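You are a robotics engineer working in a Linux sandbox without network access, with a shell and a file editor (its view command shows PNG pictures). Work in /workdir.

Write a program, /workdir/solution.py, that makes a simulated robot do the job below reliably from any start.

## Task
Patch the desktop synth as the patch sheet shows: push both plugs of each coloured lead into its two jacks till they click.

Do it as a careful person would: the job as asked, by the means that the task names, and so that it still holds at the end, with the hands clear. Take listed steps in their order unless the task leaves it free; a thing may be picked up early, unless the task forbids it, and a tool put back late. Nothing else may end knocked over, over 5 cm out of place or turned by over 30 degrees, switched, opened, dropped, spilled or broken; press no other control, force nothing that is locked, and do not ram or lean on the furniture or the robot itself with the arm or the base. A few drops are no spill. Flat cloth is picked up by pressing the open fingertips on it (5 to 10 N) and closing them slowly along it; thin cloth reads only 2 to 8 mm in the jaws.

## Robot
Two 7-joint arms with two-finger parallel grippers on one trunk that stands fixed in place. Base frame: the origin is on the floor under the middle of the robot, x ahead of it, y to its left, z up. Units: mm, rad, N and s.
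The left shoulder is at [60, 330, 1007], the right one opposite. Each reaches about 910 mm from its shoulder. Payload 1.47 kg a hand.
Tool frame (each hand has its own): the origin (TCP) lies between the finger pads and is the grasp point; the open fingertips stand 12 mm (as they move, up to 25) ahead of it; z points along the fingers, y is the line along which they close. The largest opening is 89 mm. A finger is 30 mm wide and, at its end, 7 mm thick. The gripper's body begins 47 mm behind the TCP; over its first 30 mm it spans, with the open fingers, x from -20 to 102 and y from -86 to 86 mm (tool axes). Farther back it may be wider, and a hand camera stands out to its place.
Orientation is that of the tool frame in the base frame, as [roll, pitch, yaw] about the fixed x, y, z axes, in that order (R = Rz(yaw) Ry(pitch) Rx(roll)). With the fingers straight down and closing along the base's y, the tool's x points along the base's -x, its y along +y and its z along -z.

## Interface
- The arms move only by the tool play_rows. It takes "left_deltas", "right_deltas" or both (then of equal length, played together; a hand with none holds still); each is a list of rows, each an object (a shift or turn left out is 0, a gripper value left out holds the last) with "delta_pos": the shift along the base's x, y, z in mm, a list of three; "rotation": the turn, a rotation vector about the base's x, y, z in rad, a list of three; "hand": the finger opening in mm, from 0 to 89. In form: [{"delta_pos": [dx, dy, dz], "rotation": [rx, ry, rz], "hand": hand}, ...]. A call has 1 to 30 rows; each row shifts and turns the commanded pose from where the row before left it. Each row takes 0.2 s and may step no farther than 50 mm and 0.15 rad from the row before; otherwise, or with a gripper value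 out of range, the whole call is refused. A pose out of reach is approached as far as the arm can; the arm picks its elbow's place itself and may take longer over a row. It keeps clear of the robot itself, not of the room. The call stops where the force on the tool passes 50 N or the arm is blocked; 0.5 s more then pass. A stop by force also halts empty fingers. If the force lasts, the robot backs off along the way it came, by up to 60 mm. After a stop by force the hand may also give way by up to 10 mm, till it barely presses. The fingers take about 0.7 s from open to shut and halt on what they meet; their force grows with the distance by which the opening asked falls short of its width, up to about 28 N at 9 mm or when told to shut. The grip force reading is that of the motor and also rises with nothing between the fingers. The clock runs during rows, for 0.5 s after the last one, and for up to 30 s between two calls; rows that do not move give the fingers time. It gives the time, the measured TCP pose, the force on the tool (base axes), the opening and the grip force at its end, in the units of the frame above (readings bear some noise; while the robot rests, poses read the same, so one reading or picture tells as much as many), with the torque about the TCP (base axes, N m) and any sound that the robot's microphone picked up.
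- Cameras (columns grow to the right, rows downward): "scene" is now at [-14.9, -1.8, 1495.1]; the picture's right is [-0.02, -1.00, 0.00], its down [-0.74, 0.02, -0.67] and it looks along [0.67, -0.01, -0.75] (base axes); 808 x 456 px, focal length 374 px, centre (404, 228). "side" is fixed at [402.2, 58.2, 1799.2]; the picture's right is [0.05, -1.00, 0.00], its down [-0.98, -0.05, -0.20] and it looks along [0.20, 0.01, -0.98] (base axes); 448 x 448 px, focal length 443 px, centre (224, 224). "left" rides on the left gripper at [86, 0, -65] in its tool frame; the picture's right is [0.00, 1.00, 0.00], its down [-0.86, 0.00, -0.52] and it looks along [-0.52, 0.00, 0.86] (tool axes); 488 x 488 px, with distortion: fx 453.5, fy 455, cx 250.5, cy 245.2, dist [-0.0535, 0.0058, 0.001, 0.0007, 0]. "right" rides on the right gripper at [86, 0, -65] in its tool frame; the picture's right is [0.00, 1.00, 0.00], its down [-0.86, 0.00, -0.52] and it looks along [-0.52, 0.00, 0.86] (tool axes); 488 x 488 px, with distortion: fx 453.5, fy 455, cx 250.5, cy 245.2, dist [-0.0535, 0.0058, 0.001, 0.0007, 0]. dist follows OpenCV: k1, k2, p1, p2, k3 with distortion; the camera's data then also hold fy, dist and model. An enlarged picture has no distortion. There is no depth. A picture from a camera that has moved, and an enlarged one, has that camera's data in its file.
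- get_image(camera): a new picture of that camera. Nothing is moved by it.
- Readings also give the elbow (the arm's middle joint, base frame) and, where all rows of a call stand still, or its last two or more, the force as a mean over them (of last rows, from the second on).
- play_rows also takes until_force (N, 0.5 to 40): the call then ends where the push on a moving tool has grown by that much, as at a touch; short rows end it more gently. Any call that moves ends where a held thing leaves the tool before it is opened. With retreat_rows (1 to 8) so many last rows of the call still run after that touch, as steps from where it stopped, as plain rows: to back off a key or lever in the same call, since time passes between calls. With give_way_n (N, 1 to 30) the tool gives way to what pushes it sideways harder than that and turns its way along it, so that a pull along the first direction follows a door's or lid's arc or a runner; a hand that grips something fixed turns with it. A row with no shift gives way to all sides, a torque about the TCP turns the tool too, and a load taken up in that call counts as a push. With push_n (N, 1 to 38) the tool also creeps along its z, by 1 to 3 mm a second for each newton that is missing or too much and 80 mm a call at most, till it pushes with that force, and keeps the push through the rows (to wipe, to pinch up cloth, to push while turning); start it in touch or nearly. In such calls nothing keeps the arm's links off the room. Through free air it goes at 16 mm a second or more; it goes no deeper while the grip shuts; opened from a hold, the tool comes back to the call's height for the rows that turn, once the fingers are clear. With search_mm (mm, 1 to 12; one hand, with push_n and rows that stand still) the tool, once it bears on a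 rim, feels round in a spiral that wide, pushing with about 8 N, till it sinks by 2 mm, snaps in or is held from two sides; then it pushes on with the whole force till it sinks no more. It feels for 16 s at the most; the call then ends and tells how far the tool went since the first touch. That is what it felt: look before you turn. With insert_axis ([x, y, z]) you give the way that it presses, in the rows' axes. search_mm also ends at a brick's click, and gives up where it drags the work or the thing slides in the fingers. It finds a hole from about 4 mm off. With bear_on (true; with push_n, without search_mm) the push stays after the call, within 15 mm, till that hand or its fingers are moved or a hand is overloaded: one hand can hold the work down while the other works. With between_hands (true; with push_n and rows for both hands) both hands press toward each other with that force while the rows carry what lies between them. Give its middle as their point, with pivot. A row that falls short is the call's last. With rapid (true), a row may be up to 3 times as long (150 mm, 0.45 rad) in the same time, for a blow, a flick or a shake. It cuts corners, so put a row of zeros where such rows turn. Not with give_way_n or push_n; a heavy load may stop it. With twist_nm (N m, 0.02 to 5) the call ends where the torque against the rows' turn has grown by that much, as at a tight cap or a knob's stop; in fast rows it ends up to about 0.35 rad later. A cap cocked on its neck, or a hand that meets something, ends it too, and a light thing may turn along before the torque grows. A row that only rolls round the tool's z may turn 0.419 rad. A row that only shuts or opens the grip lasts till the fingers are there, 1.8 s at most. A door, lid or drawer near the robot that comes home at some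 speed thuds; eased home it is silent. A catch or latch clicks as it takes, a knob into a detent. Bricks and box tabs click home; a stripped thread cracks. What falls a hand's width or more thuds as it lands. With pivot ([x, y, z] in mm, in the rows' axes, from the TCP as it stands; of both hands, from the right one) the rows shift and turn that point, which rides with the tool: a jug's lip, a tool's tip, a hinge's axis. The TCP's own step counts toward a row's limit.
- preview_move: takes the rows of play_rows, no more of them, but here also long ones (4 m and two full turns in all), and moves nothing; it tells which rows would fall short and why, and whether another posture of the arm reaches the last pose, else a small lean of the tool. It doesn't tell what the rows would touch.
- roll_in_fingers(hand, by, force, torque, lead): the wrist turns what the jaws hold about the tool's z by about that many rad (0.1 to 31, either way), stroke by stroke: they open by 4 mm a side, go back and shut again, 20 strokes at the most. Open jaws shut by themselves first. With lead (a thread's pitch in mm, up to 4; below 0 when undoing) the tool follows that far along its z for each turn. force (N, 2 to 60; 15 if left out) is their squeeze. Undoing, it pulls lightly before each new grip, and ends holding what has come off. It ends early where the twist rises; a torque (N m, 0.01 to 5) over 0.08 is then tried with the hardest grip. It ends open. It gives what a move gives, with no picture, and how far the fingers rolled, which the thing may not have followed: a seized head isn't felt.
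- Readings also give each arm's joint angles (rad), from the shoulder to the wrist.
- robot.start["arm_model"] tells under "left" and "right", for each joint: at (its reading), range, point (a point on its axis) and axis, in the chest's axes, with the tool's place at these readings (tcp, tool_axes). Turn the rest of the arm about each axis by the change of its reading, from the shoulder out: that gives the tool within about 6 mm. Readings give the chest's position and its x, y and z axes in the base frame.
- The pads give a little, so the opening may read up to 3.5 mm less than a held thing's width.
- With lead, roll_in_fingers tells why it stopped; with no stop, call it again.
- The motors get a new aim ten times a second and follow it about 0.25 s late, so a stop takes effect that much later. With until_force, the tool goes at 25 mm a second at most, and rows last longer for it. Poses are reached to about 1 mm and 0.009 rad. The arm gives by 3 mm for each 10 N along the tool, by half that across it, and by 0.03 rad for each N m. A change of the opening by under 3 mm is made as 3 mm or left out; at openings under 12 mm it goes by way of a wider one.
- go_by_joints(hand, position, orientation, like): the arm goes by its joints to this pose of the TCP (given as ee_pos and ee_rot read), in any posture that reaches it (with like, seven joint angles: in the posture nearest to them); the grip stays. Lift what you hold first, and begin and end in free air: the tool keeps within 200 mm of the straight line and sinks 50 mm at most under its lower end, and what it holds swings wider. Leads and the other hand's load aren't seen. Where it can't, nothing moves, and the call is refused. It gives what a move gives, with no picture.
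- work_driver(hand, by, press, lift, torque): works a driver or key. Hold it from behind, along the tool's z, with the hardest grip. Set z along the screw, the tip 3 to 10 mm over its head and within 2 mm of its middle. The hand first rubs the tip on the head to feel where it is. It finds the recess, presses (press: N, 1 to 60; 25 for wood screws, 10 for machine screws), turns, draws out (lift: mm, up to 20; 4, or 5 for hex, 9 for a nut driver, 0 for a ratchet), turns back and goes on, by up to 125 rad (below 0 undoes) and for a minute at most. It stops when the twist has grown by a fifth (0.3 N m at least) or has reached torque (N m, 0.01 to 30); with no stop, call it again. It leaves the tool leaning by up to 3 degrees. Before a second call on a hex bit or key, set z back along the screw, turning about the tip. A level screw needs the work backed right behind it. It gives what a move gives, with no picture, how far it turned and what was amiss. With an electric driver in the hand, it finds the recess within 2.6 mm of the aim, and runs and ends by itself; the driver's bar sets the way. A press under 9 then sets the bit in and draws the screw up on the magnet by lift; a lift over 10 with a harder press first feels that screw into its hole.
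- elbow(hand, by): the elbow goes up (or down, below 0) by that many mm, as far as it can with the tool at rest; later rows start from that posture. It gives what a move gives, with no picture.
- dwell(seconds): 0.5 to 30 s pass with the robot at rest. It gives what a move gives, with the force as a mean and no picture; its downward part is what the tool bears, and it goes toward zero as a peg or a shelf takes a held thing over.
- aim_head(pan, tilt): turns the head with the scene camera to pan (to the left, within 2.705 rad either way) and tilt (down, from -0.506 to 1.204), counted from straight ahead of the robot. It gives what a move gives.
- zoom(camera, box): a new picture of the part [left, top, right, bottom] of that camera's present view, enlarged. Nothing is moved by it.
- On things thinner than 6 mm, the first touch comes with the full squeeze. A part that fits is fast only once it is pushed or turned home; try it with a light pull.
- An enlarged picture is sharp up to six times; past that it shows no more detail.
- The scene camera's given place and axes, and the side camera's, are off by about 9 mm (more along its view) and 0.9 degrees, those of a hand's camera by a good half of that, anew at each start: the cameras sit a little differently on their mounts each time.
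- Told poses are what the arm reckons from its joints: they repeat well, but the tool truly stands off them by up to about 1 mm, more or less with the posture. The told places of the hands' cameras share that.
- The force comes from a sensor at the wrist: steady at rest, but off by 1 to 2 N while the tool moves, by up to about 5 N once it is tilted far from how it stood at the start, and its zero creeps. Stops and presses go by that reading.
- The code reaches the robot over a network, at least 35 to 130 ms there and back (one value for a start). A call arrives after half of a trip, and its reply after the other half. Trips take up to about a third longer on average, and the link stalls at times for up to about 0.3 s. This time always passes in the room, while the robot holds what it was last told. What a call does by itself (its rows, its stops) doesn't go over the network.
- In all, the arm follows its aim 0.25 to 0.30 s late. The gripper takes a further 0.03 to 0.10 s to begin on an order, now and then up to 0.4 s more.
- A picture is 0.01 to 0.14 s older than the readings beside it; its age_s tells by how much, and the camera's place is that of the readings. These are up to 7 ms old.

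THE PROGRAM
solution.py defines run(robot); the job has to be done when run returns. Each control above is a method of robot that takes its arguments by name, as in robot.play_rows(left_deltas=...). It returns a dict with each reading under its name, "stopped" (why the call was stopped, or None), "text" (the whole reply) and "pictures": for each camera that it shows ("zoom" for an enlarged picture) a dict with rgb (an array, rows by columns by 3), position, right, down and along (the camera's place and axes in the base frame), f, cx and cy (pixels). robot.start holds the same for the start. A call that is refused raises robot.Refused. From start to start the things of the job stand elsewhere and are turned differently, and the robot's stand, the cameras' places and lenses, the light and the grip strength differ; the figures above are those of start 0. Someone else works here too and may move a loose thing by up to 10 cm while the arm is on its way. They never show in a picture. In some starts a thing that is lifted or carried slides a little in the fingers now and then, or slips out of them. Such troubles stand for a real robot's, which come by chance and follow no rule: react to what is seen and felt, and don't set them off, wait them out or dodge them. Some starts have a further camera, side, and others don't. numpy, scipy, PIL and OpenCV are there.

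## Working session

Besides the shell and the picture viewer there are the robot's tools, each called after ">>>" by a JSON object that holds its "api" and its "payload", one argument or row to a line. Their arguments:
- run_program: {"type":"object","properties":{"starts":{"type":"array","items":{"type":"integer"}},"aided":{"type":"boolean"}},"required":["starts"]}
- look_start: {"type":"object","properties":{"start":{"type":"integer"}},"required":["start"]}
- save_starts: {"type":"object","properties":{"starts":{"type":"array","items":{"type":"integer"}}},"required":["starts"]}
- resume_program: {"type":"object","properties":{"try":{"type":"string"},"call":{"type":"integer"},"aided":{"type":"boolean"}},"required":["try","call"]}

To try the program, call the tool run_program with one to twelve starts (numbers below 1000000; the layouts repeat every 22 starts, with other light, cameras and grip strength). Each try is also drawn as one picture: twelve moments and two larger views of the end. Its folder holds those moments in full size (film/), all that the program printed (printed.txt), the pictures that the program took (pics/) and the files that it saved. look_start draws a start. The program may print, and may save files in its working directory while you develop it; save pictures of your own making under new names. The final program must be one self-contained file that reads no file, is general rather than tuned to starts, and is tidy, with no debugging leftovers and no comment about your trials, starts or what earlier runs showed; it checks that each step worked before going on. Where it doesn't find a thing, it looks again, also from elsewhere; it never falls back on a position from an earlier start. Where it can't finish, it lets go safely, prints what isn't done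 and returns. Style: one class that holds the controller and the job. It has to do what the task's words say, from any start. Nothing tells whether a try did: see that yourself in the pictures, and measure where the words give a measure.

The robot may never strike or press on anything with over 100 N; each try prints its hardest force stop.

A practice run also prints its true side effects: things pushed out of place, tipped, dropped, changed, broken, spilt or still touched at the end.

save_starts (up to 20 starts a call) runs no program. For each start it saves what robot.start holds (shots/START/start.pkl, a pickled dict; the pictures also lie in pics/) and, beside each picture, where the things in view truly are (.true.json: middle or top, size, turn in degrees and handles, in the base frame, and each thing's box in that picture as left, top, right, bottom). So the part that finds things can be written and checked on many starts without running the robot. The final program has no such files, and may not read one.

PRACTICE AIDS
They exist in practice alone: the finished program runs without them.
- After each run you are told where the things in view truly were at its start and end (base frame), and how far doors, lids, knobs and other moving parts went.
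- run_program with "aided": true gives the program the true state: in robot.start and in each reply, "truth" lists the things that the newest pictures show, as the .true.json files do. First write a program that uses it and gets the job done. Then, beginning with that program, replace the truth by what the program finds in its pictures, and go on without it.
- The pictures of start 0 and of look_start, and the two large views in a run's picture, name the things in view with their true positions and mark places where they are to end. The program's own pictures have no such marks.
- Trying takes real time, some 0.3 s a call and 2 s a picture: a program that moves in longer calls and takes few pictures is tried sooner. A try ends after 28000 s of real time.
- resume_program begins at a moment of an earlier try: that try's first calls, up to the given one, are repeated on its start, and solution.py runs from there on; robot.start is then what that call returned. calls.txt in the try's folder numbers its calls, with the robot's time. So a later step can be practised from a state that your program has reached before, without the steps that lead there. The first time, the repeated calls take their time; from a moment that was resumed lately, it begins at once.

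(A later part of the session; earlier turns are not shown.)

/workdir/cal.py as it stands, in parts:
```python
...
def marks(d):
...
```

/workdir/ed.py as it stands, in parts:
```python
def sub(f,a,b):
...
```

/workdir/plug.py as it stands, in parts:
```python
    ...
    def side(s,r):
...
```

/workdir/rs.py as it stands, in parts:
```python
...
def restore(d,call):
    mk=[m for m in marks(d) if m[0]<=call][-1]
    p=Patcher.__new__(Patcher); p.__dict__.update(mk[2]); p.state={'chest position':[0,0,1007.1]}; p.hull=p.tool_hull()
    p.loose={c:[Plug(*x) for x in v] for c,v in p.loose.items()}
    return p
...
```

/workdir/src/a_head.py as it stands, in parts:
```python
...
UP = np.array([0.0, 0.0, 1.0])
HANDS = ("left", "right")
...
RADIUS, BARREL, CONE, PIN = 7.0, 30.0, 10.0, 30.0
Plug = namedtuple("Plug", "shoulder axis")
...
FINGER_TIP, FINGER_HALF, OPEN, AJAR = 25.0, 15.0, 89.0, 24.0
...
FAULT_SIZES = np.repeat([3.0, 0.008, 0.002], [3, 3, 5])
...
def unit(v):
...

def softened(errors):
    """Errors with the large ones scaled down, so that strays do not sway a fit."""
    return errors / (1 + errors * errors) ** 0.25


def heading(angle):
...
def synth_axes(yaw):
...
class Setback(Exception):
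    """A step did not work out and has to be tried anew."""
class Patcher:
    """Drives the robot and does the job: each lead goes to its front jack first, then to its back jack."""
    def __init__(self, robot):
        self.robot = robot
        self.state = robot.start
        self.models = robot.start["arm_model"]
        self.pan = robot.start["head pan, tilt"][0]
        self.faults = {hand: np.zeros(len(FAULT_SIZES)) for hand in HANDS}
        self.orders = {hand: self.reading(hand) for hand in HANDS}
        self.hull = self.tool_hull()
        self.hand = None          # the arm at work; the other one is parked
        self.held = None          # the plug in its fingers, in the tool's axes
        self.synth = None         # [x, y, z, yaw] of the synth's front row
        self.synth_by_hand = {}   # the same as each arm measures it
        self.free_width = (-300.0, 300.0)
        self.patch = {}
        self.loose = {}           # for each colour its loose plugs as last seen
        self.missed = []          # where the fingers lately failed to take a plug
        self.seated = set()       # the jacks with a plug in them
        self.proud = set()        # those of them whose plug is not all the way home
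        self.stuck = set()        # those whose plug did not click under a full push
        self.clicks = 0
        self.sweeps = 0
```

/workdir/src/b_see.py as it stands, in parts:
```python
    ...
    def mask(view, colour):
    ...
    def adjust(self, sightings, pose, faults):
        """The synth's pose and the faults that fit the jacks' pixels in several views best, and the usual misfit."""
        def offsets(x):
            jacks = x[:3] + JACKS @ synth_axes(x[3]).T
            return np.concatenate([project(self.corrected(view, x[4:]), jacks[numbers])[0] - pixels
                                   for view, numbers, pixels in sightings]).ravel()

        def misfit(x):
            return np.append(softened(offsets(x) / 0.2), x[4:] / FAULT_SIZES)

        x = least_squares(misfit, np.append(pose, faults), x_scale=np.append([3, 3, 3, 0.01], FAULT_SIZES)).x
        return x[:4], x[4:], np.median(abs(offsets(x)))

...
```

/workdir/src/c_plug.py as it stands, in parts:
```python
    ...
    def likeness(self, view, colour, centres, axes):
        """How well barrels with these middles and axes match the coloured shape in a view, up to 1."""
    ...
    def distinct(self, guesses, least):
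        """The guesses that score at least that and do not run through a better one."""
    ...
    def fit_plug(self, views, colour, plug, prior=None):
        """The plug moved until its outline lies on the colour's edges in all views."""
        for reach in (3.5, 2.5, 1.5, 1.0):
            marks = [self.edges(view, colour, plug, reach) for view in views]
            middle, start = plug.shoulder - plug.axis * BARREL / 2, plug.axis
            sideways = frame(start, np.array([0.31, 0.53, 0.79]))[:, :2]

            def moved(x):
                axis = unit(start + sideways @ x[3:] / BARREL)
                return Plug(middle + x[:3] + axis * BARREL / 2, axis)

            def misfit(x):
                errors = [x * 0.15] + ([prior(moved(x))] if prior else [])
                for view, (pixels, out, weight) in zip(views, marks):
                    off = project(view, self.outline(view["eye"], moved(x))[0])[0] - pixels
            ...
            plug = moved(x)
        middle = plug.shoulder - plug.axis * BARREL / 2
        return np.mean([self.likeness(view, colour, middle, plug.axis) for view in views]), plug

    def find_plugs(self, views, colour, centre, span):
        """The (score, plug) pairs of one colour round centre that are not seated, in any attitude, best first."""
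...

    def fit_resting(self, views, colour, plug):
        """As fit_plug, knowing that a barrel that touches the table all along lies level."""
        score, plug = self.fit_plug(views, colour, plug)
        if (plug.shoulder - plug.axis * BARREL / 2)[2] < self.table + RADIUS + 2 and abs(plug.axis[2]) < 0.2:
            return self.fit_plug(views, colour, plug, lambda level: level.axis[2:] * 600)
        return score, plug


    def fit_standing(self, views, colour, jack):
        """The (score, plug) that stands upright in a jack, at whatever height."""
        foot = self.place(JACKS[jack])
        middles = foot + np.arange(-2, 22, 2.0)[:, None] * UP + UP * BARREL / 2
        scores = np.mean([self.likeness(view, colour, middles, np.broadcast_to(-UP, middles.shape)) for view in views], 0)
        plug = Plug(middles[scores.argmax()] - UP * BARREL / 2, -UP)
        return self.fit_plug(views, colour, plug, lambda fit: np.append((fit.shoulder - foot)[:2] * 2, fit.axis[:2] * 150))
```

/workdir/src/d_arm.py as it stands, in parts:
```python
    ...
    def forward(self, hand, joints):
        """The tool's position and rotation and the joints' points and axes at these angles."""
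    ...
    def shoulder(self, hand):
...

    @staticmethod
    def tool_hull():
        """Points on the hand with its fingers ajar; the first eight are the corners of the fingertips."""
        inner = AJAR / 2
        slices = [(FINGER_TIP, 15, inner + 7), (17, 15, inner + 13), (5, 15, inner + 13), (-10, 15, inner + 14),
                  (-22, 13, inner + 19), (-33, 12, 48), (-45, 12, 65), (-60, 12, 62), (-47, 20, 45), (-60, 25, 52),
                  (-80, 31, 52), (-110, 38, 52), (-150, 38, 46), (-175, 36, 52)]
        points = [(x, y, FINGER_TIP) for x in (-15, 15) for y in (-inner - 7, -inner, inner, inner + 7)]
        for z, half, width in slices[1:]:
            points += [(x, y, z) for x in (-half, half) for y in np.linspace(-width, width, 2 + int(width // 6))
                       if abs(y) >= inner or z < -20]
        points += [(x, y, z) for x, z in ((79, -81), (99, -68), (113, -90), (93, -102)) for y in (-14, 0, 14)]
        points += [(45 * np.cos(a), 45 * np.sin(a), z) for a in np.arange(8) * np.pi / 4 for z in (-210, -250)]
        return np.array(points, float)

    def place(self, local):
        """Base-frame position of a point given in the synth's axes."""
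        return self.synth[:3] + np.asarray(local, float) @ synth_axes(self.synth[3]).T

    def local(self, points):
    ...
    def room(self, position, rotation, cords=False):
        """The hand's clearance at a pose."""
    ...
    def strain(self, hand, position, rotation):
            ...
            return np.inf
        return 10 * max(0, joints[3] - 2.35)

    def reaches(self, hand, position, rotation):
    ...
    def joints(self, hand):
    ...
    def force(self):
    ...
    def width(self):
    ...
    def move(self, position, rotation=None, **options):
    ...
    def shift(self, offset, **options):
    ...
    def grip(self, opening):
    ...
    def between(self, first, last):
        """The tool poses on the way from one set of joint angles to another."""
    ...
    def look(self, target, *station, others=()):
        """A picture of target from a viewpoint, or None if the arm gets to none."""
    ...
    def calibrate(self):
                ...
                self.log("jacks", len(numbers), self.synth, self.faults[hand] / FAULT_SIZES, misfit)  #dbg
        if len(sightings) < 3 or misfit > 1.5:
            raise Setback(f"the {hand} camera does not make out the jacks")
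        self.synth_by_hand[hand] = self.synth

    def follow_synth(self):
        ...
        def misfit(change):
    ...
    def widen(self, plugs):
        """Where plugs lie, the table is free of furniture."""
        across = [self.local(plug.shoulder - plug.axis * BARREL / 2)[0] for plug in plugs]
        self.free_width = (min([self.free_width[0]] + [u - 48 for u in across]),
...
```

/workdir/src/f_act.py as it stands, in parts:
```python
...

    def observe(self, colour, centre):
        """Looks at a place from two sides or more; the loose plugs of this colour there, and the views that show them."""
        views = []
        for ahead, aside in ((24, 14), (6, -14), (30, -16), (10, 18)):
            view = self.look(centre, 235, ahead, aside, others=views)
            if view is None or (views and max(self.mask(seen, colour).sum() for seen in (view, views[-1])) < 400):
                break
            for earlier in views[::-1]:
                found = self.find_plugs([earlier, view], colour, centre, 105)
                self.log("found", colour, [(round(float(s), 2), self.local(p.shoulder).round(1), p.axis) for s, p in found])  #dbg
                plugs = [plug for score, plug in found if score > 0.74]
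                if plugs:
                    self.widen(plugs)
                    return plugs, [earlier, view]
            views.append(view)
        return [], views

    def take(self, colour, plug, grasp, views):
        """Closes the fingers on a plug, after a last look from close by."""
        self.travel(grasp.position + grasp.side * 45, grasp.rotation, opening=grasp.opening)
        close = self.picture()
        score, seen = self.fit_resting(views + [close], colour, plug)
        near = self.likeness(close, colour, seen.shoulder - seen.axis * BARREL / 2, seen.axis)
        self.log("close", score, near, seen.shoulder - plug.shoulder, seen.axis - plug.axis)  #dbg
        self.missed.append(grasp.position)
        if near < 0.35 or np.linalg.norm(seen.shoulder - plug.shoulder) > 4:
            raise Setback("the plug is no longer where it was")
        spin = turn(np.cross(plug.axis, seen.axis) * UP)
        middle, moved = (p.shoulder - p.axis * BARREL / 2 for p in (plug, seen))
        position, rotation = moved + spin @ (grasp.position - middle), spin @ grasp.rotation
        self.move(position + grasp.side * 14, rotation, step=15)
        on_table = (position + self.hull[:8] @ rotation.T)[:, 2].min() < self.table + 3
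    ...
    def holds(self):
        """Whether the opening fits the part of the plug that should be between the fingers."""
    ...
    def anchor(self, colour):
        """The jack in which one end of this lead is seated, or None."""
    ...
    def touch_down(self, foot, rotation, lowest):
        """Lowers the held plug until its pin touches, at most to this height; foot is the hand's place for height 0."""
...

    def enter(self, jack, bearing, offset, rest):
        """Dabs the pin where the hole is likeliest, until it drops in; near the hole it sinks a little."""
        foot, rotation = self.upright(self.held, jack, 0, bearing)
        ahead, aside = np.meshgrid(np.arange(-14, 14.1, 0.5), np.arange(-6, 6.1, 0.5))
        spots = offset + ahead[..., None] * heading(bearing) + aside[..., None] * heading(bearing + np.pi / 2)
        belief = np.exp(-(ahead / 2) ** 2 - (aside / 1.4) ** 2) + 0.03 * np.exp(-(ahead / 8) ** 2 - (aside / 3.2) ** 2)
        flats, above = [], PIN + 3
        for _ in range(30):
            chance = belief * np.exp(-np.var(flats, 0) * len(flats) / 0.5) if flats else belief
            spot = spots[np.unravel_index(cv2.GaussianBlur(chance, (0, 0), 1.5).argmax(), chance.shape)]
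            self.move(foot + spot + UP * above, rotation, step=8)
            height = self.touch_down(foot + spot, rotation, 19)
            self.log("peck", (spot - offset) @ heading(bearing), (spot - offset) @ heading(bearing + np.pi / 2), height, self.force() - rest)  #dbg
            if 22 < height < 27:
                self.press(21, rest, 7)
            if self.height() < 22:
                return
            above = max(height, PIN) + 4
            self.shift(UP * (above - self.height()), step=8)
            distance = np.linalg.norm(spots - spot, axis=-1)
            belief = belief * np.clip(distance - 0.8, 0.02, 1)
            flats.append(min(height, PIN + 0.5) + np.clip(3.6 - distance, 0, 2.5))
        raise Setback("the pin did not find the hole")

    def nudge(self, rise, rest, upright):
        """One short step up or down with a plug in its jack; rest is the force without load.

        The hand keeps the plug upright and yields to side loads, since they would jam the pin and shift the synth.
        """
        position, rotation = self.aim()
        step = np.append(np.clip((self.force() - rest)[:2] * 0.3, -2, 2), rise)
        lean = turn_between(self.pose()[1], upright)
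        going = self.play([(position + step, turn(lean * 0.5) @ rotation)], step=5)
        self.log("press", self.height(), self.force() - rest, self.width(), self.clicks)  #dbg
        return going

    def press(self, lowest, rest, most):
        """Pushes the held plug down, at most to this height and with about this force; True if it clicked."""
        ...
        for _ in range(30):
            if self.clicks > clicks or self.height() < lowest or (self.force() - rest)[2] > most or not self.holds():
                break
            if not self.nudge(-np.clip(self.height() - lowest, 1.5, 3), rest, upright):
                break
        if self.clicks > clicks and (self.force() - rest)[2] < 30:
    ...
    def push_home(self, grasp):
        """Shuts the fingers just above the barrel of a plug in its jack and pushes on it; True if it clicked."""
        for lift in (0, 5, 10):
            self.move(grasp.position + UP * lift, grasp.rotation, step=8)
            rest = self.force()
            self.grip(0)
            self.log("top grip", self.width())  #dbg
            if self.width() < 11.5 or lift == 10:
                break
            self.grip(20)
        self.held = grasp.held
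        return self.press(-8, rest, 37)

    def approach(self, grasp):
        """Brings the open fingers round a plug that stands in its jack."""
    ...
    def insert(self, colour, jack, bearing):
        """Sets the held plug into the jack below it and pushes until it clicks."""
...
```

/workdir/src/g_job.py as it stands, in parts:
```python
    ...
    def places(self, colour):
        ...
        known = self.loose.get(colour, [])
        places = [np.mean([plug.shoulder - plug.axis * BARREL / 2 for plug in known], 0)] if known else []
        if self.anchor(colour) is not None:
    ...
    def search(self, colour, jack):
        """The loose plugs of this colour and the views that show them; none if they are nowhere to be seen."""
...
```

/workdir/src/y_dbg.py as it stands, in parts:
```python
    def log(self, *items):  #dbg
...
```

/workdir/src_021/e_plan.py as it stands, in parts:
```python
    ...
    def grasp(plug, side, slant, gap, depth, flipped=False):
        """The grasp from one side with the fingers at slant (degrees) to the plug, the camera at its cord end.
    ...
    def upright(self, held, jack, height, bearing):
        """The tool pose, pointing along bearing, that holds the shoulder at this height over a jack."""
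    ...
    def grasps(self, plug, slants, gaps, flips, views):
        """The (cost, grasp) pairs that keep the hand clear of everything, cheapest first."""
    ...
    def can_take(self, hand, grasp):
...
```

View /workdir/v/a.png

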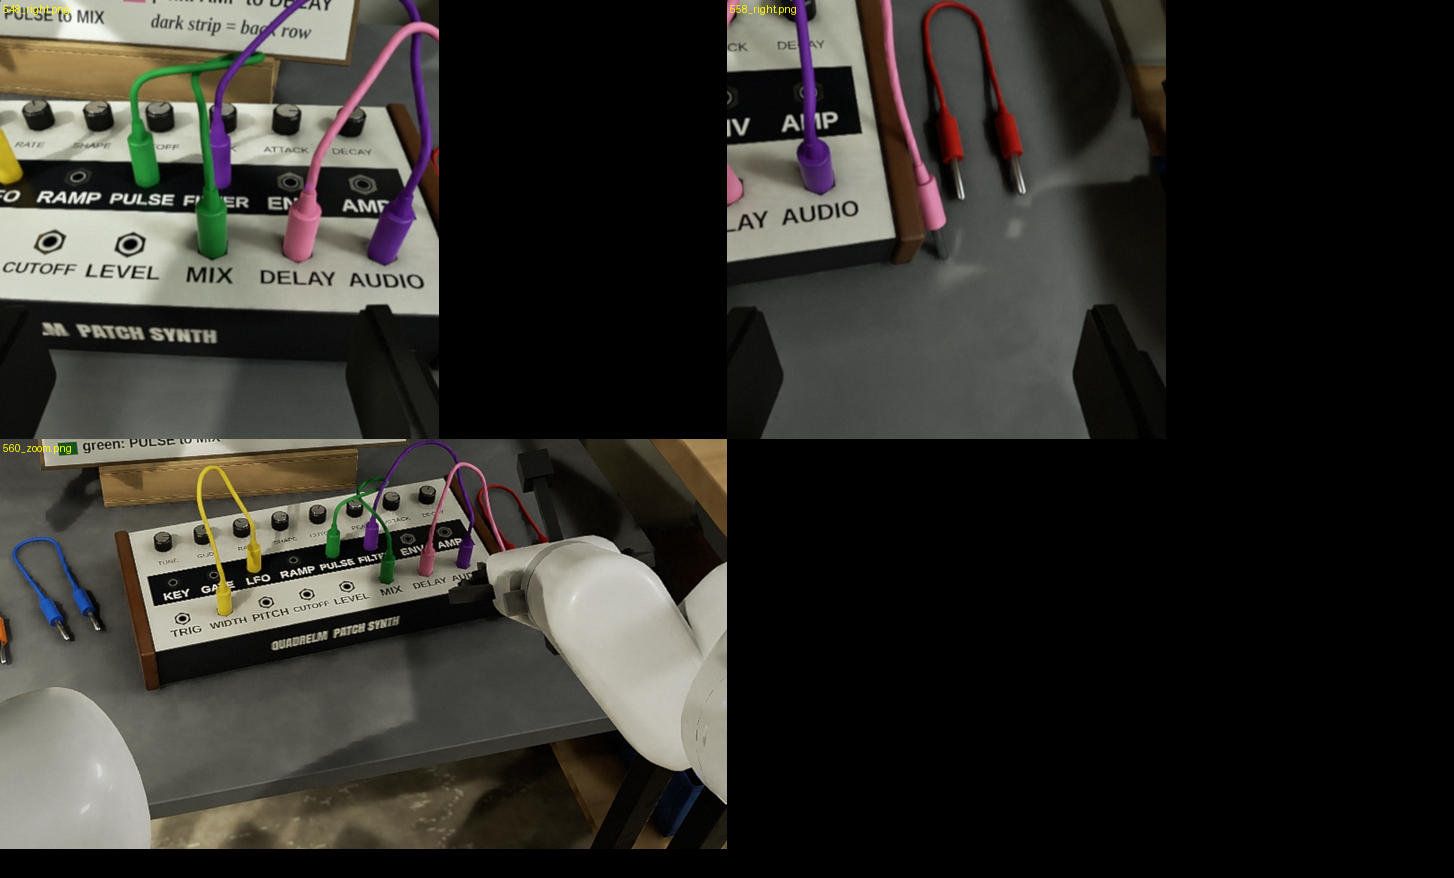

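```bash
cd /workdir && cat > /tmp/h3.py <<'EOF'
import re
for s in (2,3,4,5,7,8,9,14):
    out=[]; last=None
    for l in open(f'/workdir/runs/021_start{s}/log.txt'):
        if '====' in l: jack=l.split()[-1]
        m=re.search(r' press (\S+) \[(.*?)\] (\S+) (\d+)',l)
        if m: last=(float(m[1]),float(m[2].split()[2]))
        if 'standing grasp' in l and last: out.append('%s:%.0f/%.0fN'%(jack,*last)); last=None
        if 'top grip' in l: out.append('w'+l.split()[-1])
        if '====' in l: last=None
    print(s,' '.join(out))
EOF
python3 /tmp/h3.py; grep "press\|top grip\|SETBACK\|peck\|gauge\|mend\|standing\| grip" runs/021_start7/log.txt | awk '$1>1540 && $1<1760' | cut -c1-80 | awk 'NR%1==0' | pr -2 -t -w 170
```

```text
2 1:11/16N w7.6 10:13/16N w8.0 5:12/6N w7.6 12:12/15N w6.8 7:19/16N w7.6 13:12/11N w6.4 3:12/9N w7.2 14:15/16N w7.6 0:12/12N w7.6 9:12/17N w7.2 8:12/6N w7.2 15:11/13N w7.6
3 7:12/9N w7.8 13:12/7N w7.1 5:11/10N w7.8 12:11/8N w8.1 2:11/16N w7.8 8:11/8N w7.8 3:12/10N w7.8 14:12/16N w7.8 1:12/10N w7.8 10:22/17N w7.1 0:11/11N w7.8 9:11/16N w6.8 6:10/17N w7.8 15:12/9N w6.8
4 7:11/17N w7.3 5:12/5N w7.3 12:12/7N w7.3 1:11/12N w7.3 10:13/15N w7.6 0:12/12N w7.3 9:12/12N w6.3 8:12/10N w7.3 3:12/8N w7.3 14:12/14N w6.3 13:21/16N w14.5 w14.5 w13.9 13:3/16N w6.3
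5 7:12/9N w7.8 13:12/9N w7.0 10:13/15N w6.7 12:12/10N w7.8 6:21/18N w7.8 15:12/13N w7.8 9:15/17N w7.0 3:11/18N w7.0 14:13/16N w6.7 8:11/16N w7.0
7 13:12/13N w7.1 5:12/14N w8.0 12:12/12N w7.1 9:12/12N w7.7 3:12/9N w7.7 14:15/15N w6.5 2:10/18N w7.7 8:20/15N w7.1 1:10/18N w7.7 10:12/13N w6.5 6:11/16N w7.7 15:15/9N w8.0 w7.7
8 7:12/6N w7.6 13:12/15N w8.0 5:10/16N w7.1 12:12/13N w6.7 1:12/6N w7.6 10:12/9N w8.0 0:12/6N w7.1 9:12/13N w6.3 2:19/15N w7.6 8:10/17N w7.1 3:19/16N w7.6 14:12/15N w7.6 15:11/10N w7.6
9 10:12/16N w7.5 13:12/10N w6.8 5:12/6N w7.5 12:12/9N w6.8 3:12/8N w7.5 14:13/16N w7.1 0:12/12N w7.1 9:12/17N w6.8 8:12/8N w6.8 w8.2 15:21/19N w7.5
14 7:12/14N w6.9 13:12/6N w8.1 5:12/8N w7.2 12:12/10N w7.2 1:12/8N w7.2 10:12/10N w7.2 2:10/16N w7.2 8:11/12N w7.2 6:12/12N w7.2 15:12/8N w6.0 3:11/13N w7.2 14:19/17N w12.9 w5.7 0:12/9N w7.5 9:11/10N w6.3
 1546.5 #951 grip 13.9 [-15.36	-0.    33.67] -63.74 10.5			      1675.9 #1037 press 2.12 [ 0.8  0.	 -6.1] 13.9 13
 1563.9 #955 gauge 2.39								      1676.8 #1038 press 2.79 [ 0.   2.6 -9.9] 13.9 13
 1568.0 #958 gauge -1.61							      1677.7 #1039 press 3.34 [	 2.5   1.4 -14.8] 13.9 13
 1593.3 #974 peck 0.0 0.0 29.0 [ 0.2 -0.1  0. ]					      1678.5 #1040 press 5.57 [ -0.2   0.5 -17.2] 13.9 13
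 1596.9 #977 peck 1.5 0.0 28.4 [ 0.   0.1 -0.1]					      1679.4 #1041 press 8.26 [ -1.6  -0.1 -16.8] 13.9 13
 1600.4 #980 peck 1.5 -1.5 29.8 [0.1 0.5 0.7]					      1680.3 #1042 press 8.4 [ -1.9  -0.3 -14.3] 13.9 13
 1604.8 #983 peck 1.5 1.5 20.92 [ 0.4 -0.1  0.6]				      1681.2 #1043 press 8.44 [ -1.3  -0.9 -11.8] 13.9 13
 1605.7 #984 press 20.12 [-1.5 -0.2  4.3] 13.9 13				      1682.2 #1044 press 8.49 [-3.2 -0.5 -6.7] 13.9 13
 1606.7 #985 press 19.51 [-2.9	0.   7.5] 13.9 13				      1683.1 #1045 press 8.5 [-3.1 -0.9 -3.1] 13.9 13
 1607.6 #986 press 18.28 [-1.5 -0.3  9.3] 13.9 13				      1684.0 #1046 press 8.5 [-2.9 -1.3	 1.7] 13.9 13
 1608.5 #987 press 15.39 [-2.5	0.1  9.4] 13.9 13				      1684.9 #1047 press 8.52 [-1.8 -0.8  5.7] 13.9 13
 1609.4 #988 standing grasp 63.74 29.5						      1685.8 #1048 press 8.46 [-2.1 -0.7  9.4] 13.9 13
 1613.1 #991 top grip 8.0							      1686.7 #1049 press 8.46 [-3.4 -0.3 13.2] 13.9 13
 1614.0 #992 press 15.73 [-1.4 -0.2  6.2] 8.0 13				      1687.6 #1050 press 8.43 [-3.8 -0.3 16.5] 13.9 13
 1614.8 #993 press 13.63 [-0.3 -0.4  6.9] 8.0 13				      1695.3 #1053 SETBACK pink 15 the plug does not come out
 1615.8 #994 press 12.5 [-1.1  0.1 10. ] 8.0 13					      1732.4 #1079 mend 0.89 [-0.59  0.99  8.07] False
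 1616.7 #995 press 12.15 [-2.6	0.4 13.1] 8.0 13				      1732.4 #1079 standing grasp 55 29.5
 1617.6 #996 press 11.27 [-2.	0.1 15.7] 8.0 13				      1741.8 #1084 top grip 7.7
 1618.5 #997 press 11.03 [-3.	0.9 19.4] 8.0 13				      1742.7 #1085 press 9.43 [-2.4  0.8  6.5] 7.7 13
 1619.4 #998 press 9.99 [-2.3  0.6 22.3] 8.0 13					      1743.6 #1086 press 9.36 [-1.2  0.7  8.2] 7.7 13
 1620.3 #999 press 4.51 [ 1.4  0.2 18.1] 8.0 13					      1744.5 #1087 press 9.36 [-2.2 -0.3 13. ] 7.7 13
 1621.2 #1000 press 2.93 [ 0.6 -0.2 19.7] 8.0 13				      1745.4 #1088 press 9.35 [-3.8  0.1 16.9] 7.7 13
 1622.1 #1001 press 2.88 [-2.9	0.5 25.6] 8.0 13				      1746.3 #1089 press 8.81 [-1.4  0.	 19. ] 7.7 13
 1623.0 #1002 press 2.84 [-2.9	0.5 29.1] 8.0 13				      1747.2 #1090 press 6.15 [-0.7  0.1 17.8] 7.7 13
 1623.9 #1003 press 2.75 [-2.4	0.2 32.3] 8.0 13				      1748.1 #1091 press 4.28 [-1.5  0.5 20.3] 7.7 13
 1624.8 #1004 press 1.81 [-1.6	0.3 34.7] 8.0 13				      1749.0 #1092 press 2.58 [-2.8  0.7 22.4] 7.7 13
 1625.7 #1005 press 1.73 [-2.8	0.5 38.7] 8.0 13				      1749.9 #1093 press 2.53 [-3.3  0.1 25.7] 7.7 13
 1640.9 #1014 SETBACK pink 15 the plug did not click				      1750.9 #1094 press 2.5 [-2.5  0.2 29.1] 7.7 13
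 1665.6 #1031 mend 0.74 [-0.99	0.13  1.55] True				      1751.8 #1095 press 2.18 [-2.2  0.	 32.1] 7.7 13
 1665.6 #1031 standing grasp 50 9						      1752.7 #1096 press -0.4 [-1.4 -0.5 32. ] 8.0 14
```

```bash
cd /workdir && grep "press\|top grip\|SETBACK\|peck\|gauge\|mend\|standing\| grip" runs/021_start14/log.txt | awk '$1>990 && $1<1110' | cut -c1-80 | pr -2 -t -w 170; COLS=3 python3 pic.py runs/021_start7 1026 1029 1031
```

```text
  991.0 #605 grip 14.1 [-3.62 -0.   35.24] -41.49 14.5				      1056.5 #648 press 3.05 [-2.6 -1.1 20.3] 6.0 9
 1007.1 #609 gauge -3.16							      1057.3 #649 press 3.03 [-2.1 -1.	22.9] 6.0 9
 1031.2 #621 peck 0.0 0.0 28.21 [0.  0.4 0.1]					      1058.1 #650 press 3.04 [-3.8 -1.2 26.7] 6.0 9
 1034.7 #624 peck -1.5 -0.0 26.7 [-0.2 -0.7 -0.5]				      1059.0 #651 press 2.51 [-2.3 -1.2 27.4] 6.3 9
 1035.5 #625 press 25.3 [ 1.1 -0.8  0.7] 14.1 9					      1059.8 #652 press -0.53 [-3.  -0.4 28.7] 6.9 9
 1036.4 #626 press 21.36 [ 0.5 -0.1 -0.1] 14.1 9				      1060.6 #653 press -1.0 [-3.9 -0.9 32.3] 6.9 9
 1037.2 #627 press 20.04 [-0.4	0.   1.4] 14.1 9				      1061.5 #654 press -1.46 [-3.3 -0.9 34.3] 6.9 9
 1038.9 #629 press 18.88 [ 0.5 -1.1  2.2] 14.1 9				      1062.4 #655 press -1.96 [-3.6 -1.1 37.7] 6.9 9
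 1039.7 #630 press 16.32 [-0.4 -1.5  3.8] 14.1 9				      1070.6 #658 SETBACK pink 15 the plug did not click
 1040.6 #631 press 12.86 [-0.4 -1.1  4.2] 14.1 9				      1088.9 #671 mend 0.83 [-0.38 -0.25  1.1 ] True
 1041.4 #632 press 12.84 [-1.  -0.9  5.4] 14.1 9				      1088.9 #671 standing grasp 50 9
 1042.2 #633 press 12.74 [-1.3 -0.4  6.5] 14.1 9				      1099.2 #677 press 0.4 [ 2.2 -2.1 -4. ] 14.1 9
 1043.2 #634 press 12.44 [-0.6 -1.2  8.3] 14.1 9				      1100.0 #678 press 0.94 [ 1.2 -1.1 -9.1] 14.1 9
 1044.0 #635 press 11.54 [-0.3 -1.2  8.4] 14.1 9				      1100.8 #679 press 5.59 [ -2.5  -1.  -10. ] 14.1 9
 1045.1 #636 standing grasp 41.49 29.5						      1101.7 #680 press 15.54 [-3.3 -1.7 -3.4] 14.1 9
 1048.8 #639 top grip 6.0							      1102.7 #681 press 17.86 [2.6 1.  0.4] 14.1 9
 1049.7 #640 press 12.79 [-1.3 -1.7  4.9] 6.0 9					      1103.5 #682 press 18.35 [ 2.5  1.2 -1.2] 14.1 9
 1050.5 #641 press 12.79 [-1.8 -1.7  7.9] 6.0 9					      1104.3 #683 press 21.61 [ 0.3  0.6 -0.7] 14.1 9
 1051.3 #642 press 12.22 [-1.2 -1.6 10.6] 6.0 9					      1105.2 #684 press 24.78 [ 0.1  0.3 -0.4] 14.1 9
 1052.2 #643 press 11.7 [-2.6 -1.9 13. ] 6.0 9					      1106.0 #685 press 26.81 [ 0.2  0.	 -0.8] 14.1 9
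 1053.0 #644 press 6.2 [-0.2 -0.2 10.2] 6.0 9					      1106.9 #686 press 30.21 [ 0.5 -0.2 -0.7] 14.1 9
 1054.0 #645 press 5.12 [ 0.1 -0.3 10.6] 6.0 9					      1107.7 #687 press 33.51 [ 0.3  0.1 -0.7] 14.1 9
 1054.8 #646 press 4.83 [-1.8 -1.5 15.1] 6.0 9					      1108.5 #688 press 36.71 [ 0.1 -0.3 -0.6] 14.1 9
 1055.6 #647 press 4.72 [-3.5 -1.  18.8] 6.0 9
['runs/021_start7/pics/1089_right.png', 'runs/021_start7/pics/1089_right.png', 'runs/021_start7/pics/1094_right.png']
```

View /workdir/v/a.png

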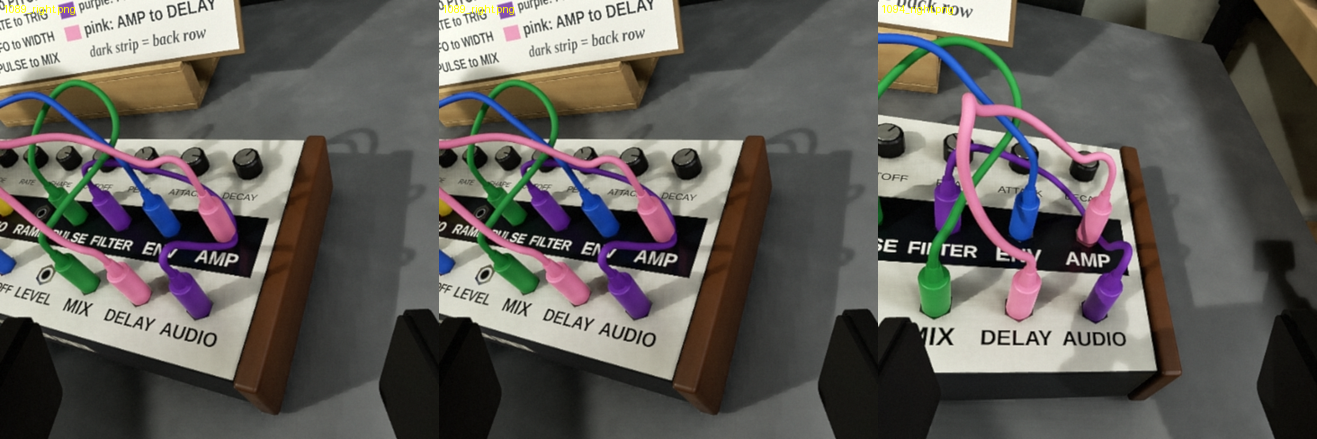

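```bash
cd /workdir && cat > /tmp/edit7.py <<'EOF'
import sys,re; sys.path.insert(0,'/workdir')
from ed import *
# ---- perception
between('c_plug.py','''    def fit_resting(''','''    def fit_standing(''','''    def fit_resting(self, views, colour, plug):
        """As fit_plug, knowing that a barrel that touches the table all along lies level."""
        score, plug = self.fit_plug(views, colour, plug)
        if middle_of(plug)[2] < self.table + RADIUS + 5 and abs(plug.axis[2]) < 0.5:
            axis = unit(plug.axis * [1, 1, 0])
            flat = Plug(middle_of(plug) + axis * BARREL / 2, axis)
            flat_score, flat = self.fit_plug(views, colour, flat, lambda fit: fit.axis[2:] * 600)
            if flat.shoulder[2] < self.table + RADIUS + 2 and flat_score > score - 0.06:
                return flat_score, flat
        return score, plug

    def confirmed(self, views, colour, plugs):
        """These plugs fitted to all views, best first, without the phantoms that two real ones make between them."""
        def in_line(plug, other):
            sights = [(view["eye"], unit(middle_of(plug) - view["eye"])) for view in views]
            return sum(np.linalg.norm(np.cross(middle_of(other) - eye, sight)) < 9 for eye, sight in sights) > 0

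        kept = []
        for score, plug in self.distinct([self.fit_resting(views, colour, plug) for plug in plugs], 0.45):
            if score > 0.85 or not any(in_line(plug, other) for other in kept):
                kept.append(plug)
            self.log("confirmed", colour, score, self.local(plug.shoulder), plug.axis, len(kept))  #dbg
        return kept[:2 if self.anchor(colour) is None else 1]

''')
sub('c_plug.py','''        def in_line(plug, other):
            sights = [(view["eye"], unit(middle_of(plug) - view["eye"])) for view in views]
            return sum(np.linalg.norm(np.cross(middle_of(other) - eye, sight)) < 9 for eye, sight in sights) > 0
''','''        def in_line(plug, other):
            eyes = np.array([view["eye"] for view in views])
            return np.linalg.norm(np.cross(middle_of(other) - eyes, unit(middle_of(plug) - eyes)), axis=1).min() < 9
''')
sub('a_head.py','''def softened(''','''def middle_of(plug):
    """The middle of a plug's barrel."""
    return plug.shoulder - plug.axis * BARREL / 2


def softened(''')
sub('c_plug.py','middle, start = plug.shoulder - plug.axis * BARREL / 2, plug.axis','middle, start = middle_of(plug), plug.axis')
sub('c_plug.py','''        middle = plug.shoulder - plug.axis * BARREL / 2
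        return np.mean([self.likeness(view, colour, middle, plug.axis) for view in views]), plug''','''        return np.mean([self.likeness(view, colour, middle_of(plug), plug.axis) for view in views]), plug''')
sub('d_arm.py','self.local(plug.shoulder - plug.axis * BARREL / 2)[0]','self.local(middle_of(plug))[0]')
sub('g_job.py','np.mean([plug.shoulder - plug.axis * BARREL / 2 for plug in known], 0)','np.mean([middle_of(plug) for plug in known], 0)')
between('f_act.py','''    def observe(''','''    def take(''','''    def observe(self, colour, centre):
        """Looks at a place from three sides or more; the loose plugs of this colour there, and the views."""
        views, plugs = [], []
        for ahead, aside in ((24, 14), (6, -14), (30, -16), (10, 18)):
            view = self.look(centre, 235, ahead, aside, others=views)
            if view is None:
                continue
            for earlier in views:
                found = self.find_plugs([earlier, view], colour, centre, 105)
                self.log("found", colour, [(round(float(s), 2), self.local(p.shoulder).round(1), p.axis) for s, p in found])  #dbg
                plugs += [plug for score, plug in found if score > 0.74]
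            views.append(view)
            barren = len(views) > 1 and all(self.mask(seen, colour).sum() < 400 for seen in views)
            if barren or (plugs and len(views) > 2):
                break
        plugs = self.confirmed(views, colour, plugs)
        self.widen(plugs)
        return plugs, views

''')
sub('f_act.py','seen.shoulder - seen.axis * BARREL / 2, seen.axis)','middle_of(seen), seen.axis)')
sub('f_act.py','near < 0.35','near < 0.15')
sub('f_act.py','''        middle, moved = (p.shoulder - p.axis * BARREL / 2 for p in (plug, seen))
        position, rotation = moved + spin @ (grasp.position - middle), spin @ grasp.rotation
''','''        position, rotation = middle_of(seen) + spin @ (grasp.position - middle_of(plug)), spin @ grasp.rotation
''')
# ---- strain
sub('d_arm.py','return 10 * max(0, joints[3] - 2.35)','return 10 * max(0, joints[3] - 2.35) + 5 * max(0, -0.85 - joints[5])')
# ---- pecks
between('e_plan.py','''    @staticmethod
    def contact(''','''    @staticmethod
    def holding(''','''    @staticmethod
    def gripped(held):
        """The places on the barrel that lie between the pads, by their distance from the shoulder, 0.5 mm apart."""
        stations = np.arange(0.25, BARREL, 0.5)
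        x, _, z = (held.shoulder - stations[:, None] * held.axis).T
        return stations[(abs(x) < FINGER_HALF) & (z < FINGER_TIP) & (z > -12)]

    def contact(self, held):
        """The length of barrel that lies between the pads."""
        return 0.5 * len(self.gripped(held))

    def swivelled(self, held, offset):
        """The held plug after it has turned between the pads so far that its tip is off by this much."""
        pivot = self.gripped(held).mean() if self.contact(held) else 0.0
        axis = unit(held.axis + offset / (PIN + pivot))
        return Plug(held.shoulder + (axis - held.axis) * pivot, axis)

''')
between('f_act.py','''    def enter(''','''    def nudge(''','''    def enter(self, jack, bearing, offset, rest):
        """Dabs the pin where the hole is likeliest, until it drops in; near the hole it sinks a little.

        A tip that is far off along the fingers means that the plug has turned between the pads, so the hand turns too.
        """
        held, forth, left = self.held, heading(bearing), heading(bearing + np.pi / 2)
        level = self.upright(held, jack, 0, bearing)[1]
        ahead, aside = np.meshgrid(np.arange(-14, 14.1, 0.5), np.arange(-6, 6.1, 0.5))
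        belief = np.exp(-(ahead / 2) ** 2 - (aside / 1.4) ** 2) + 0.03 * np.exp(-(ahead / 8) ** 2 - (aside / 3.2) ** 2)
        flats, above, jams = [], PIN + 3, 0
        for _ in range(24):
            chance = belief * np.exp(-np.var(flats, 0) * len(flats) / 0.5) if flats else belief
            cell = np.unravel_index(cv2.GaussianBlur(chance, (0, 0), 1.5).argmax(), chance.shape)
            for share in (1, 0.5, 0):
                turned = share * (ahead[cell] - np.clip(ahead[cell], -1.5, 1.5))
                self.held = self.swivelled(held, -turned * forth @ level)
                foot, rotation = self.upright(self.held, jack, 0, bearing)
                if self.room(foot + UP * 16, rotation) > 1 and self.reaches(self.hand, foot + UP * 16, rotation):
                    break
            foot = foot + offset + (ahead[cell] - turned) * forth + aside[cell] * left
            self.move(foot + UP * above, rotation, step=8)
            height = self.touch_down(foot, rotation, 19)
            self.log("peck", ahead[cell], aside[cell], height, self.force() - rest, turned)  #dbg
            if 22 < height < 27:
                self.press(21, rest, 7)
            jams += self.height() < 25
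            if self.height() < 22 or jams == 3:
                return
            above = max(height, PIN) + 4
            self.shift(UP * (above - self.height()), step=8)
            distance = np.hypot(ahead - ahead[cell], aside - aside[cell])
            belief = belief * np.clip(distance - 0.8, 0.02, 1)
            flats.append(min(height, PIN + 0.5) + np.clip(3.6 - distance, 0, 2.5))
        self.held = held
        raise Setback("the pin did not find the hole")

''')
# ---- pressing
sub('f_act.py','''            if self.clicks > clicks or self.height() < lowest or (self.force() - rest)[2] > most or not self.holds():
                break
            if not self.nudge(-np.clip(self.height() - lowest, 1.5, 3), rest, upright):
''','''            push = (self.force() - rest)[2]
            if self.clicks > clicks or self.height() < lowest or push > most or not self.holds():
                break
            if not self.nudge(-np.clip(min(self.height() - lowest, (44 - push) / 3), 1.5, 3), rest, upright):
''')
between('f_act.py','''        for lift in (0, 5, 10):
            self.move(grasp.position + UP * lift''','''    def approach(''','''        for lift in (0, 5, 10):
            self.move(grasp.position + UP * lift, grasp.rotation, step=8)
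            rest = self.force()
            self.grip(0)
            self.log("top grip", self.width())  #dbg
            if self.width() < 11.5:
                self.held = grasp.held
                return self.press(-8, rest, 42)
            self.grip(20)
        return False

''')
# ---- hull by opening
sub('d_arm.py','''    def tool_hull():
        """Points on the hand with its fingers ajar; the first eight are the corners of the fingertips."""
        inner = AJAR / 2
''','''    def tool_hull(opening):
        """Points on the hand with its fingers this far apart; the first eight are the corners of the fingertips."""
        inner = opening / 2
''')
sub('a_head.py','self.tool_hull()','self.tool_hull(AJAR)')
sub('d_arm.py','''        if len(sightings) < 3 or misfit > 1.5:
            raise Setback(f"the {hand} camera does not make out the jacks")
        self.synth_by_hand[hand] = self.synth
''','''        if len(sightings) < 3 or misfit > 1:
            self.faults[hand] = np.zeros(len(FAULT_SIZES))
            raise Setback(f"the {hand} camera does not make out the jacks")
        for other, known in self.synth_by_hand.items():
            if np.linalg.norm((known - self.synth) * [1, 1, 0, 150]) > 12:
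                self.synth_by_hand[other] = self.synth
        self.synth_by_hand[hand] = self.synth
''')
sub('b_see.py','np.median(abs(offsets(x)))','np.percentile(abs(offsets(x)), 90)')
sub('b_see.py','and the usual misfit."""','and the misfit left."""')
EOF
python3 /tmp/edit7.py; sed -i 's/p.tool_hull()/p.tool_hull(AJAR)/' rs.py; ./build.sh; cat > /tmp/g1.py <<'EOF'
exec(open('/workdir/rs.py').read().split("if __name__")[0])
p=restore('/workdir/runs/021_start9',511); p.faults={h:np.zeros(11) for h in HANDS}
print(p.free_width,p.seated)
for h in HANDS:
  p.hand=h; p.synth=p.synth_by_hand[h]
  pl=Plug(p.place([207.4,-20.6,-33.6]),unit([-0.21,-0.57,-0.79]))
  print(pl.axis@synth_axes(p.synth[3]))
  for op in (24,16,12):
    p.hull=p.tool_hull(op)
    for gaps in ((4,-1,-8,12),(36,),(46,),(56,),(66,)):
        G=p.grasps(pl,(90,75,105,60,120),gaps,(False,True),())
        ok=[(c,g) for c,g in G if p.can_take(h,g)]
        print(h,op,gaps,len(G),len(ok),[(round(c,1),g.side@synth_axes(p.synth[3])) for c,g in ok[:2]])
EOF
python3 /tmp/g1.py
```

```text
Traceback (most recent call last):
  File "/tmp/g1.py", line 1, in <module>
    exec(open('/workdir/rs.py').read().split("if __name__")[0])
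    ~~~~^^^^^^^^^^^^^^^^^^^^^^^^^^^^^^^^^^^^^^^^^^^^^^^^^^^^^^^
  File "<string>", line 1
    exec(open('/workdir/cal.py').read().split("
                                              ^
SyntaxError: unterminated string literal (detected at line 1)
```

```bash
cd /workdir && cat > rs.py <<'EOF'
exec(open('/workdir/cal.py').read().split("if __na"+"me")[0])
def restore(d,call):
    mk=[m for m in marks(d) if m[0]<=call][-1]
    p=Patcher.__new__(Patcher); p.faults={h:np.zeros(11) for h in HANDS}; p.__dict__.update(mk[2]); p.state={'chest position':[0,0,1007.1]}; p.hull=p.tool_hull(AJAR)
    p.loose={c:[Plug(*x) for x in v] for c,v in p.loose.items()}
    p.log=lambda *a:print('   log',*a)
    return p
def setq(p,h,q):
    p.hand=h; p.synth=p.synth_by_hand[h]; p.state[h+'_joint angles']=np.array(q); p.orders={h:p.forward(h,np.array(q))[:2]}
EOF
sed -i '1s/.*/exec(open("\/workdir\/rs.py").read())/' /tmp/g1.py; python3 /tmp/g1.py
```

```text
(np.float64(-340.85933708697763), np.float64(401.0902640418406)) {1, 5, 6, 7, 10, 12, 13}
[ 0.23 -0.56 -0.79]
left 24 (4, -1, -8, 12) 0 0 []
left 24 (36,) 4 0 []
left 24 (46,) 18 8 [(np.float64(1.8), array([ 0.3 , -0.73,  0.61])), (np.float64(1.8), array([ 0.3 , -0.73,  0.61]))]
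left 24 (56,) 42 23 [(np.float64(1.8), array([ 0.3 , -0.73,  0.61])), (np.float64(1.8), array([ 0.3 , -0.73,  0.61]))]
left 24 (66,) 47 24 [(np.float64(1.8), array([ 0.3 , -0.73,  0.61])), (np.float64(1.8), array([ 0.3 , -0.73,  0.61]))]
left 16 (4, -1, -8, 12) 0 0 []
left 16 (36,) 4 0 []
left 16 (46,) 18 8 [(np.float64(1.8), array([ 0.3 , -0.73,  0.61])), (np.float64(1.8), array([ 0.3 , -0.73,  0.61]))]
left 16 (56,) 44 25 [(np.float64(1.8), array([ 0.3 , -0.73,  0.61])), (np.float64(1.8), array([ 0.3 , -0.73,  0.61]))]
left 16 (66,) 47 24 [(np.float64(1.8), array([ 0.3 , -0.73,  0.61])), (np.float64(1.8), array([ 0.3 , -0.73,  0.61]))]
left 12 (4, -1, -8, 12) 0 0 []
left 12 (36,) 4 0 []
left 12 (46,) 18 8 [(np.float64(1.8), array([ 0.3 , -0.73,  0.61])), (np.float64(1.8), array([ 0.3 , -0.73,  0.61]))]
left 12 (56,) 46 25 [(np.float64(1.8), array([ 0.3 , -0.73,  0.61])), (np.float64(1.8), array([ 0.3 , -0.73,  0.61]))]
left 12 (66,) 47 24 [(np.float64(1.8), array([ 0.3 , -0.73,  0.61])), (np.float64(1.8), array([ 0.3 , -0.73,  0.61]))]
[ 0.23 -0.57 -0.79]
right 24 (4, -1, -8, 12) 0 0 []
right 24 (36,) 4 0 []
right 24 (46,) 18 0 []
right 24 (56,) 42 7 [(np.float64(1.8), array([ 0.29, -0.74,  0.61])), (np.float64(2.0), array([ 0.04, -0.81,  0.59]))]
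right 24 (66,) 47 8 [(np.float64(2.0), array([ 0.04, -0.81,  0.59])), (np.float64(2.1), array([ 0.04, -0.81,  0.59]))]
right 16 (4, -1, -8, 12) 0 0 []
right 16 (36,) 4 0 []
right 16 (46,) 18 0 []
right 16 (56,) 44 9 [(np.float64(1.8), array([ 0.29, -0.74,  0.61])), (np.float64(2.0), array([ 0.04, -0.81,  0.59]))]
right 16 (66,) 47 8 [(np.float64(2.0), array([ 0.04, -0.81,  0.59])), (np.float64(2.0), array([ 0.04, -0.81,  0.59]))]
right 12 (4, -1, -8, 12) 0 0 []
right 12 (36,) 4 0 []
right 12 (46,) 18 0 []
right 12 (56,) 46 11 [(np.float64(1.8), array([ 0.29, -0.74,  0.61])), (np.float64(2.0), array([ 0.04, -0.81,  0.59]))]
right 12 (66,) 47 8 [(np.float64(2.0), array([ 0.04, -0.81,  0.59])), (np.float64(2.0), array([ 0.04, -0.81,  0.59]))]
```

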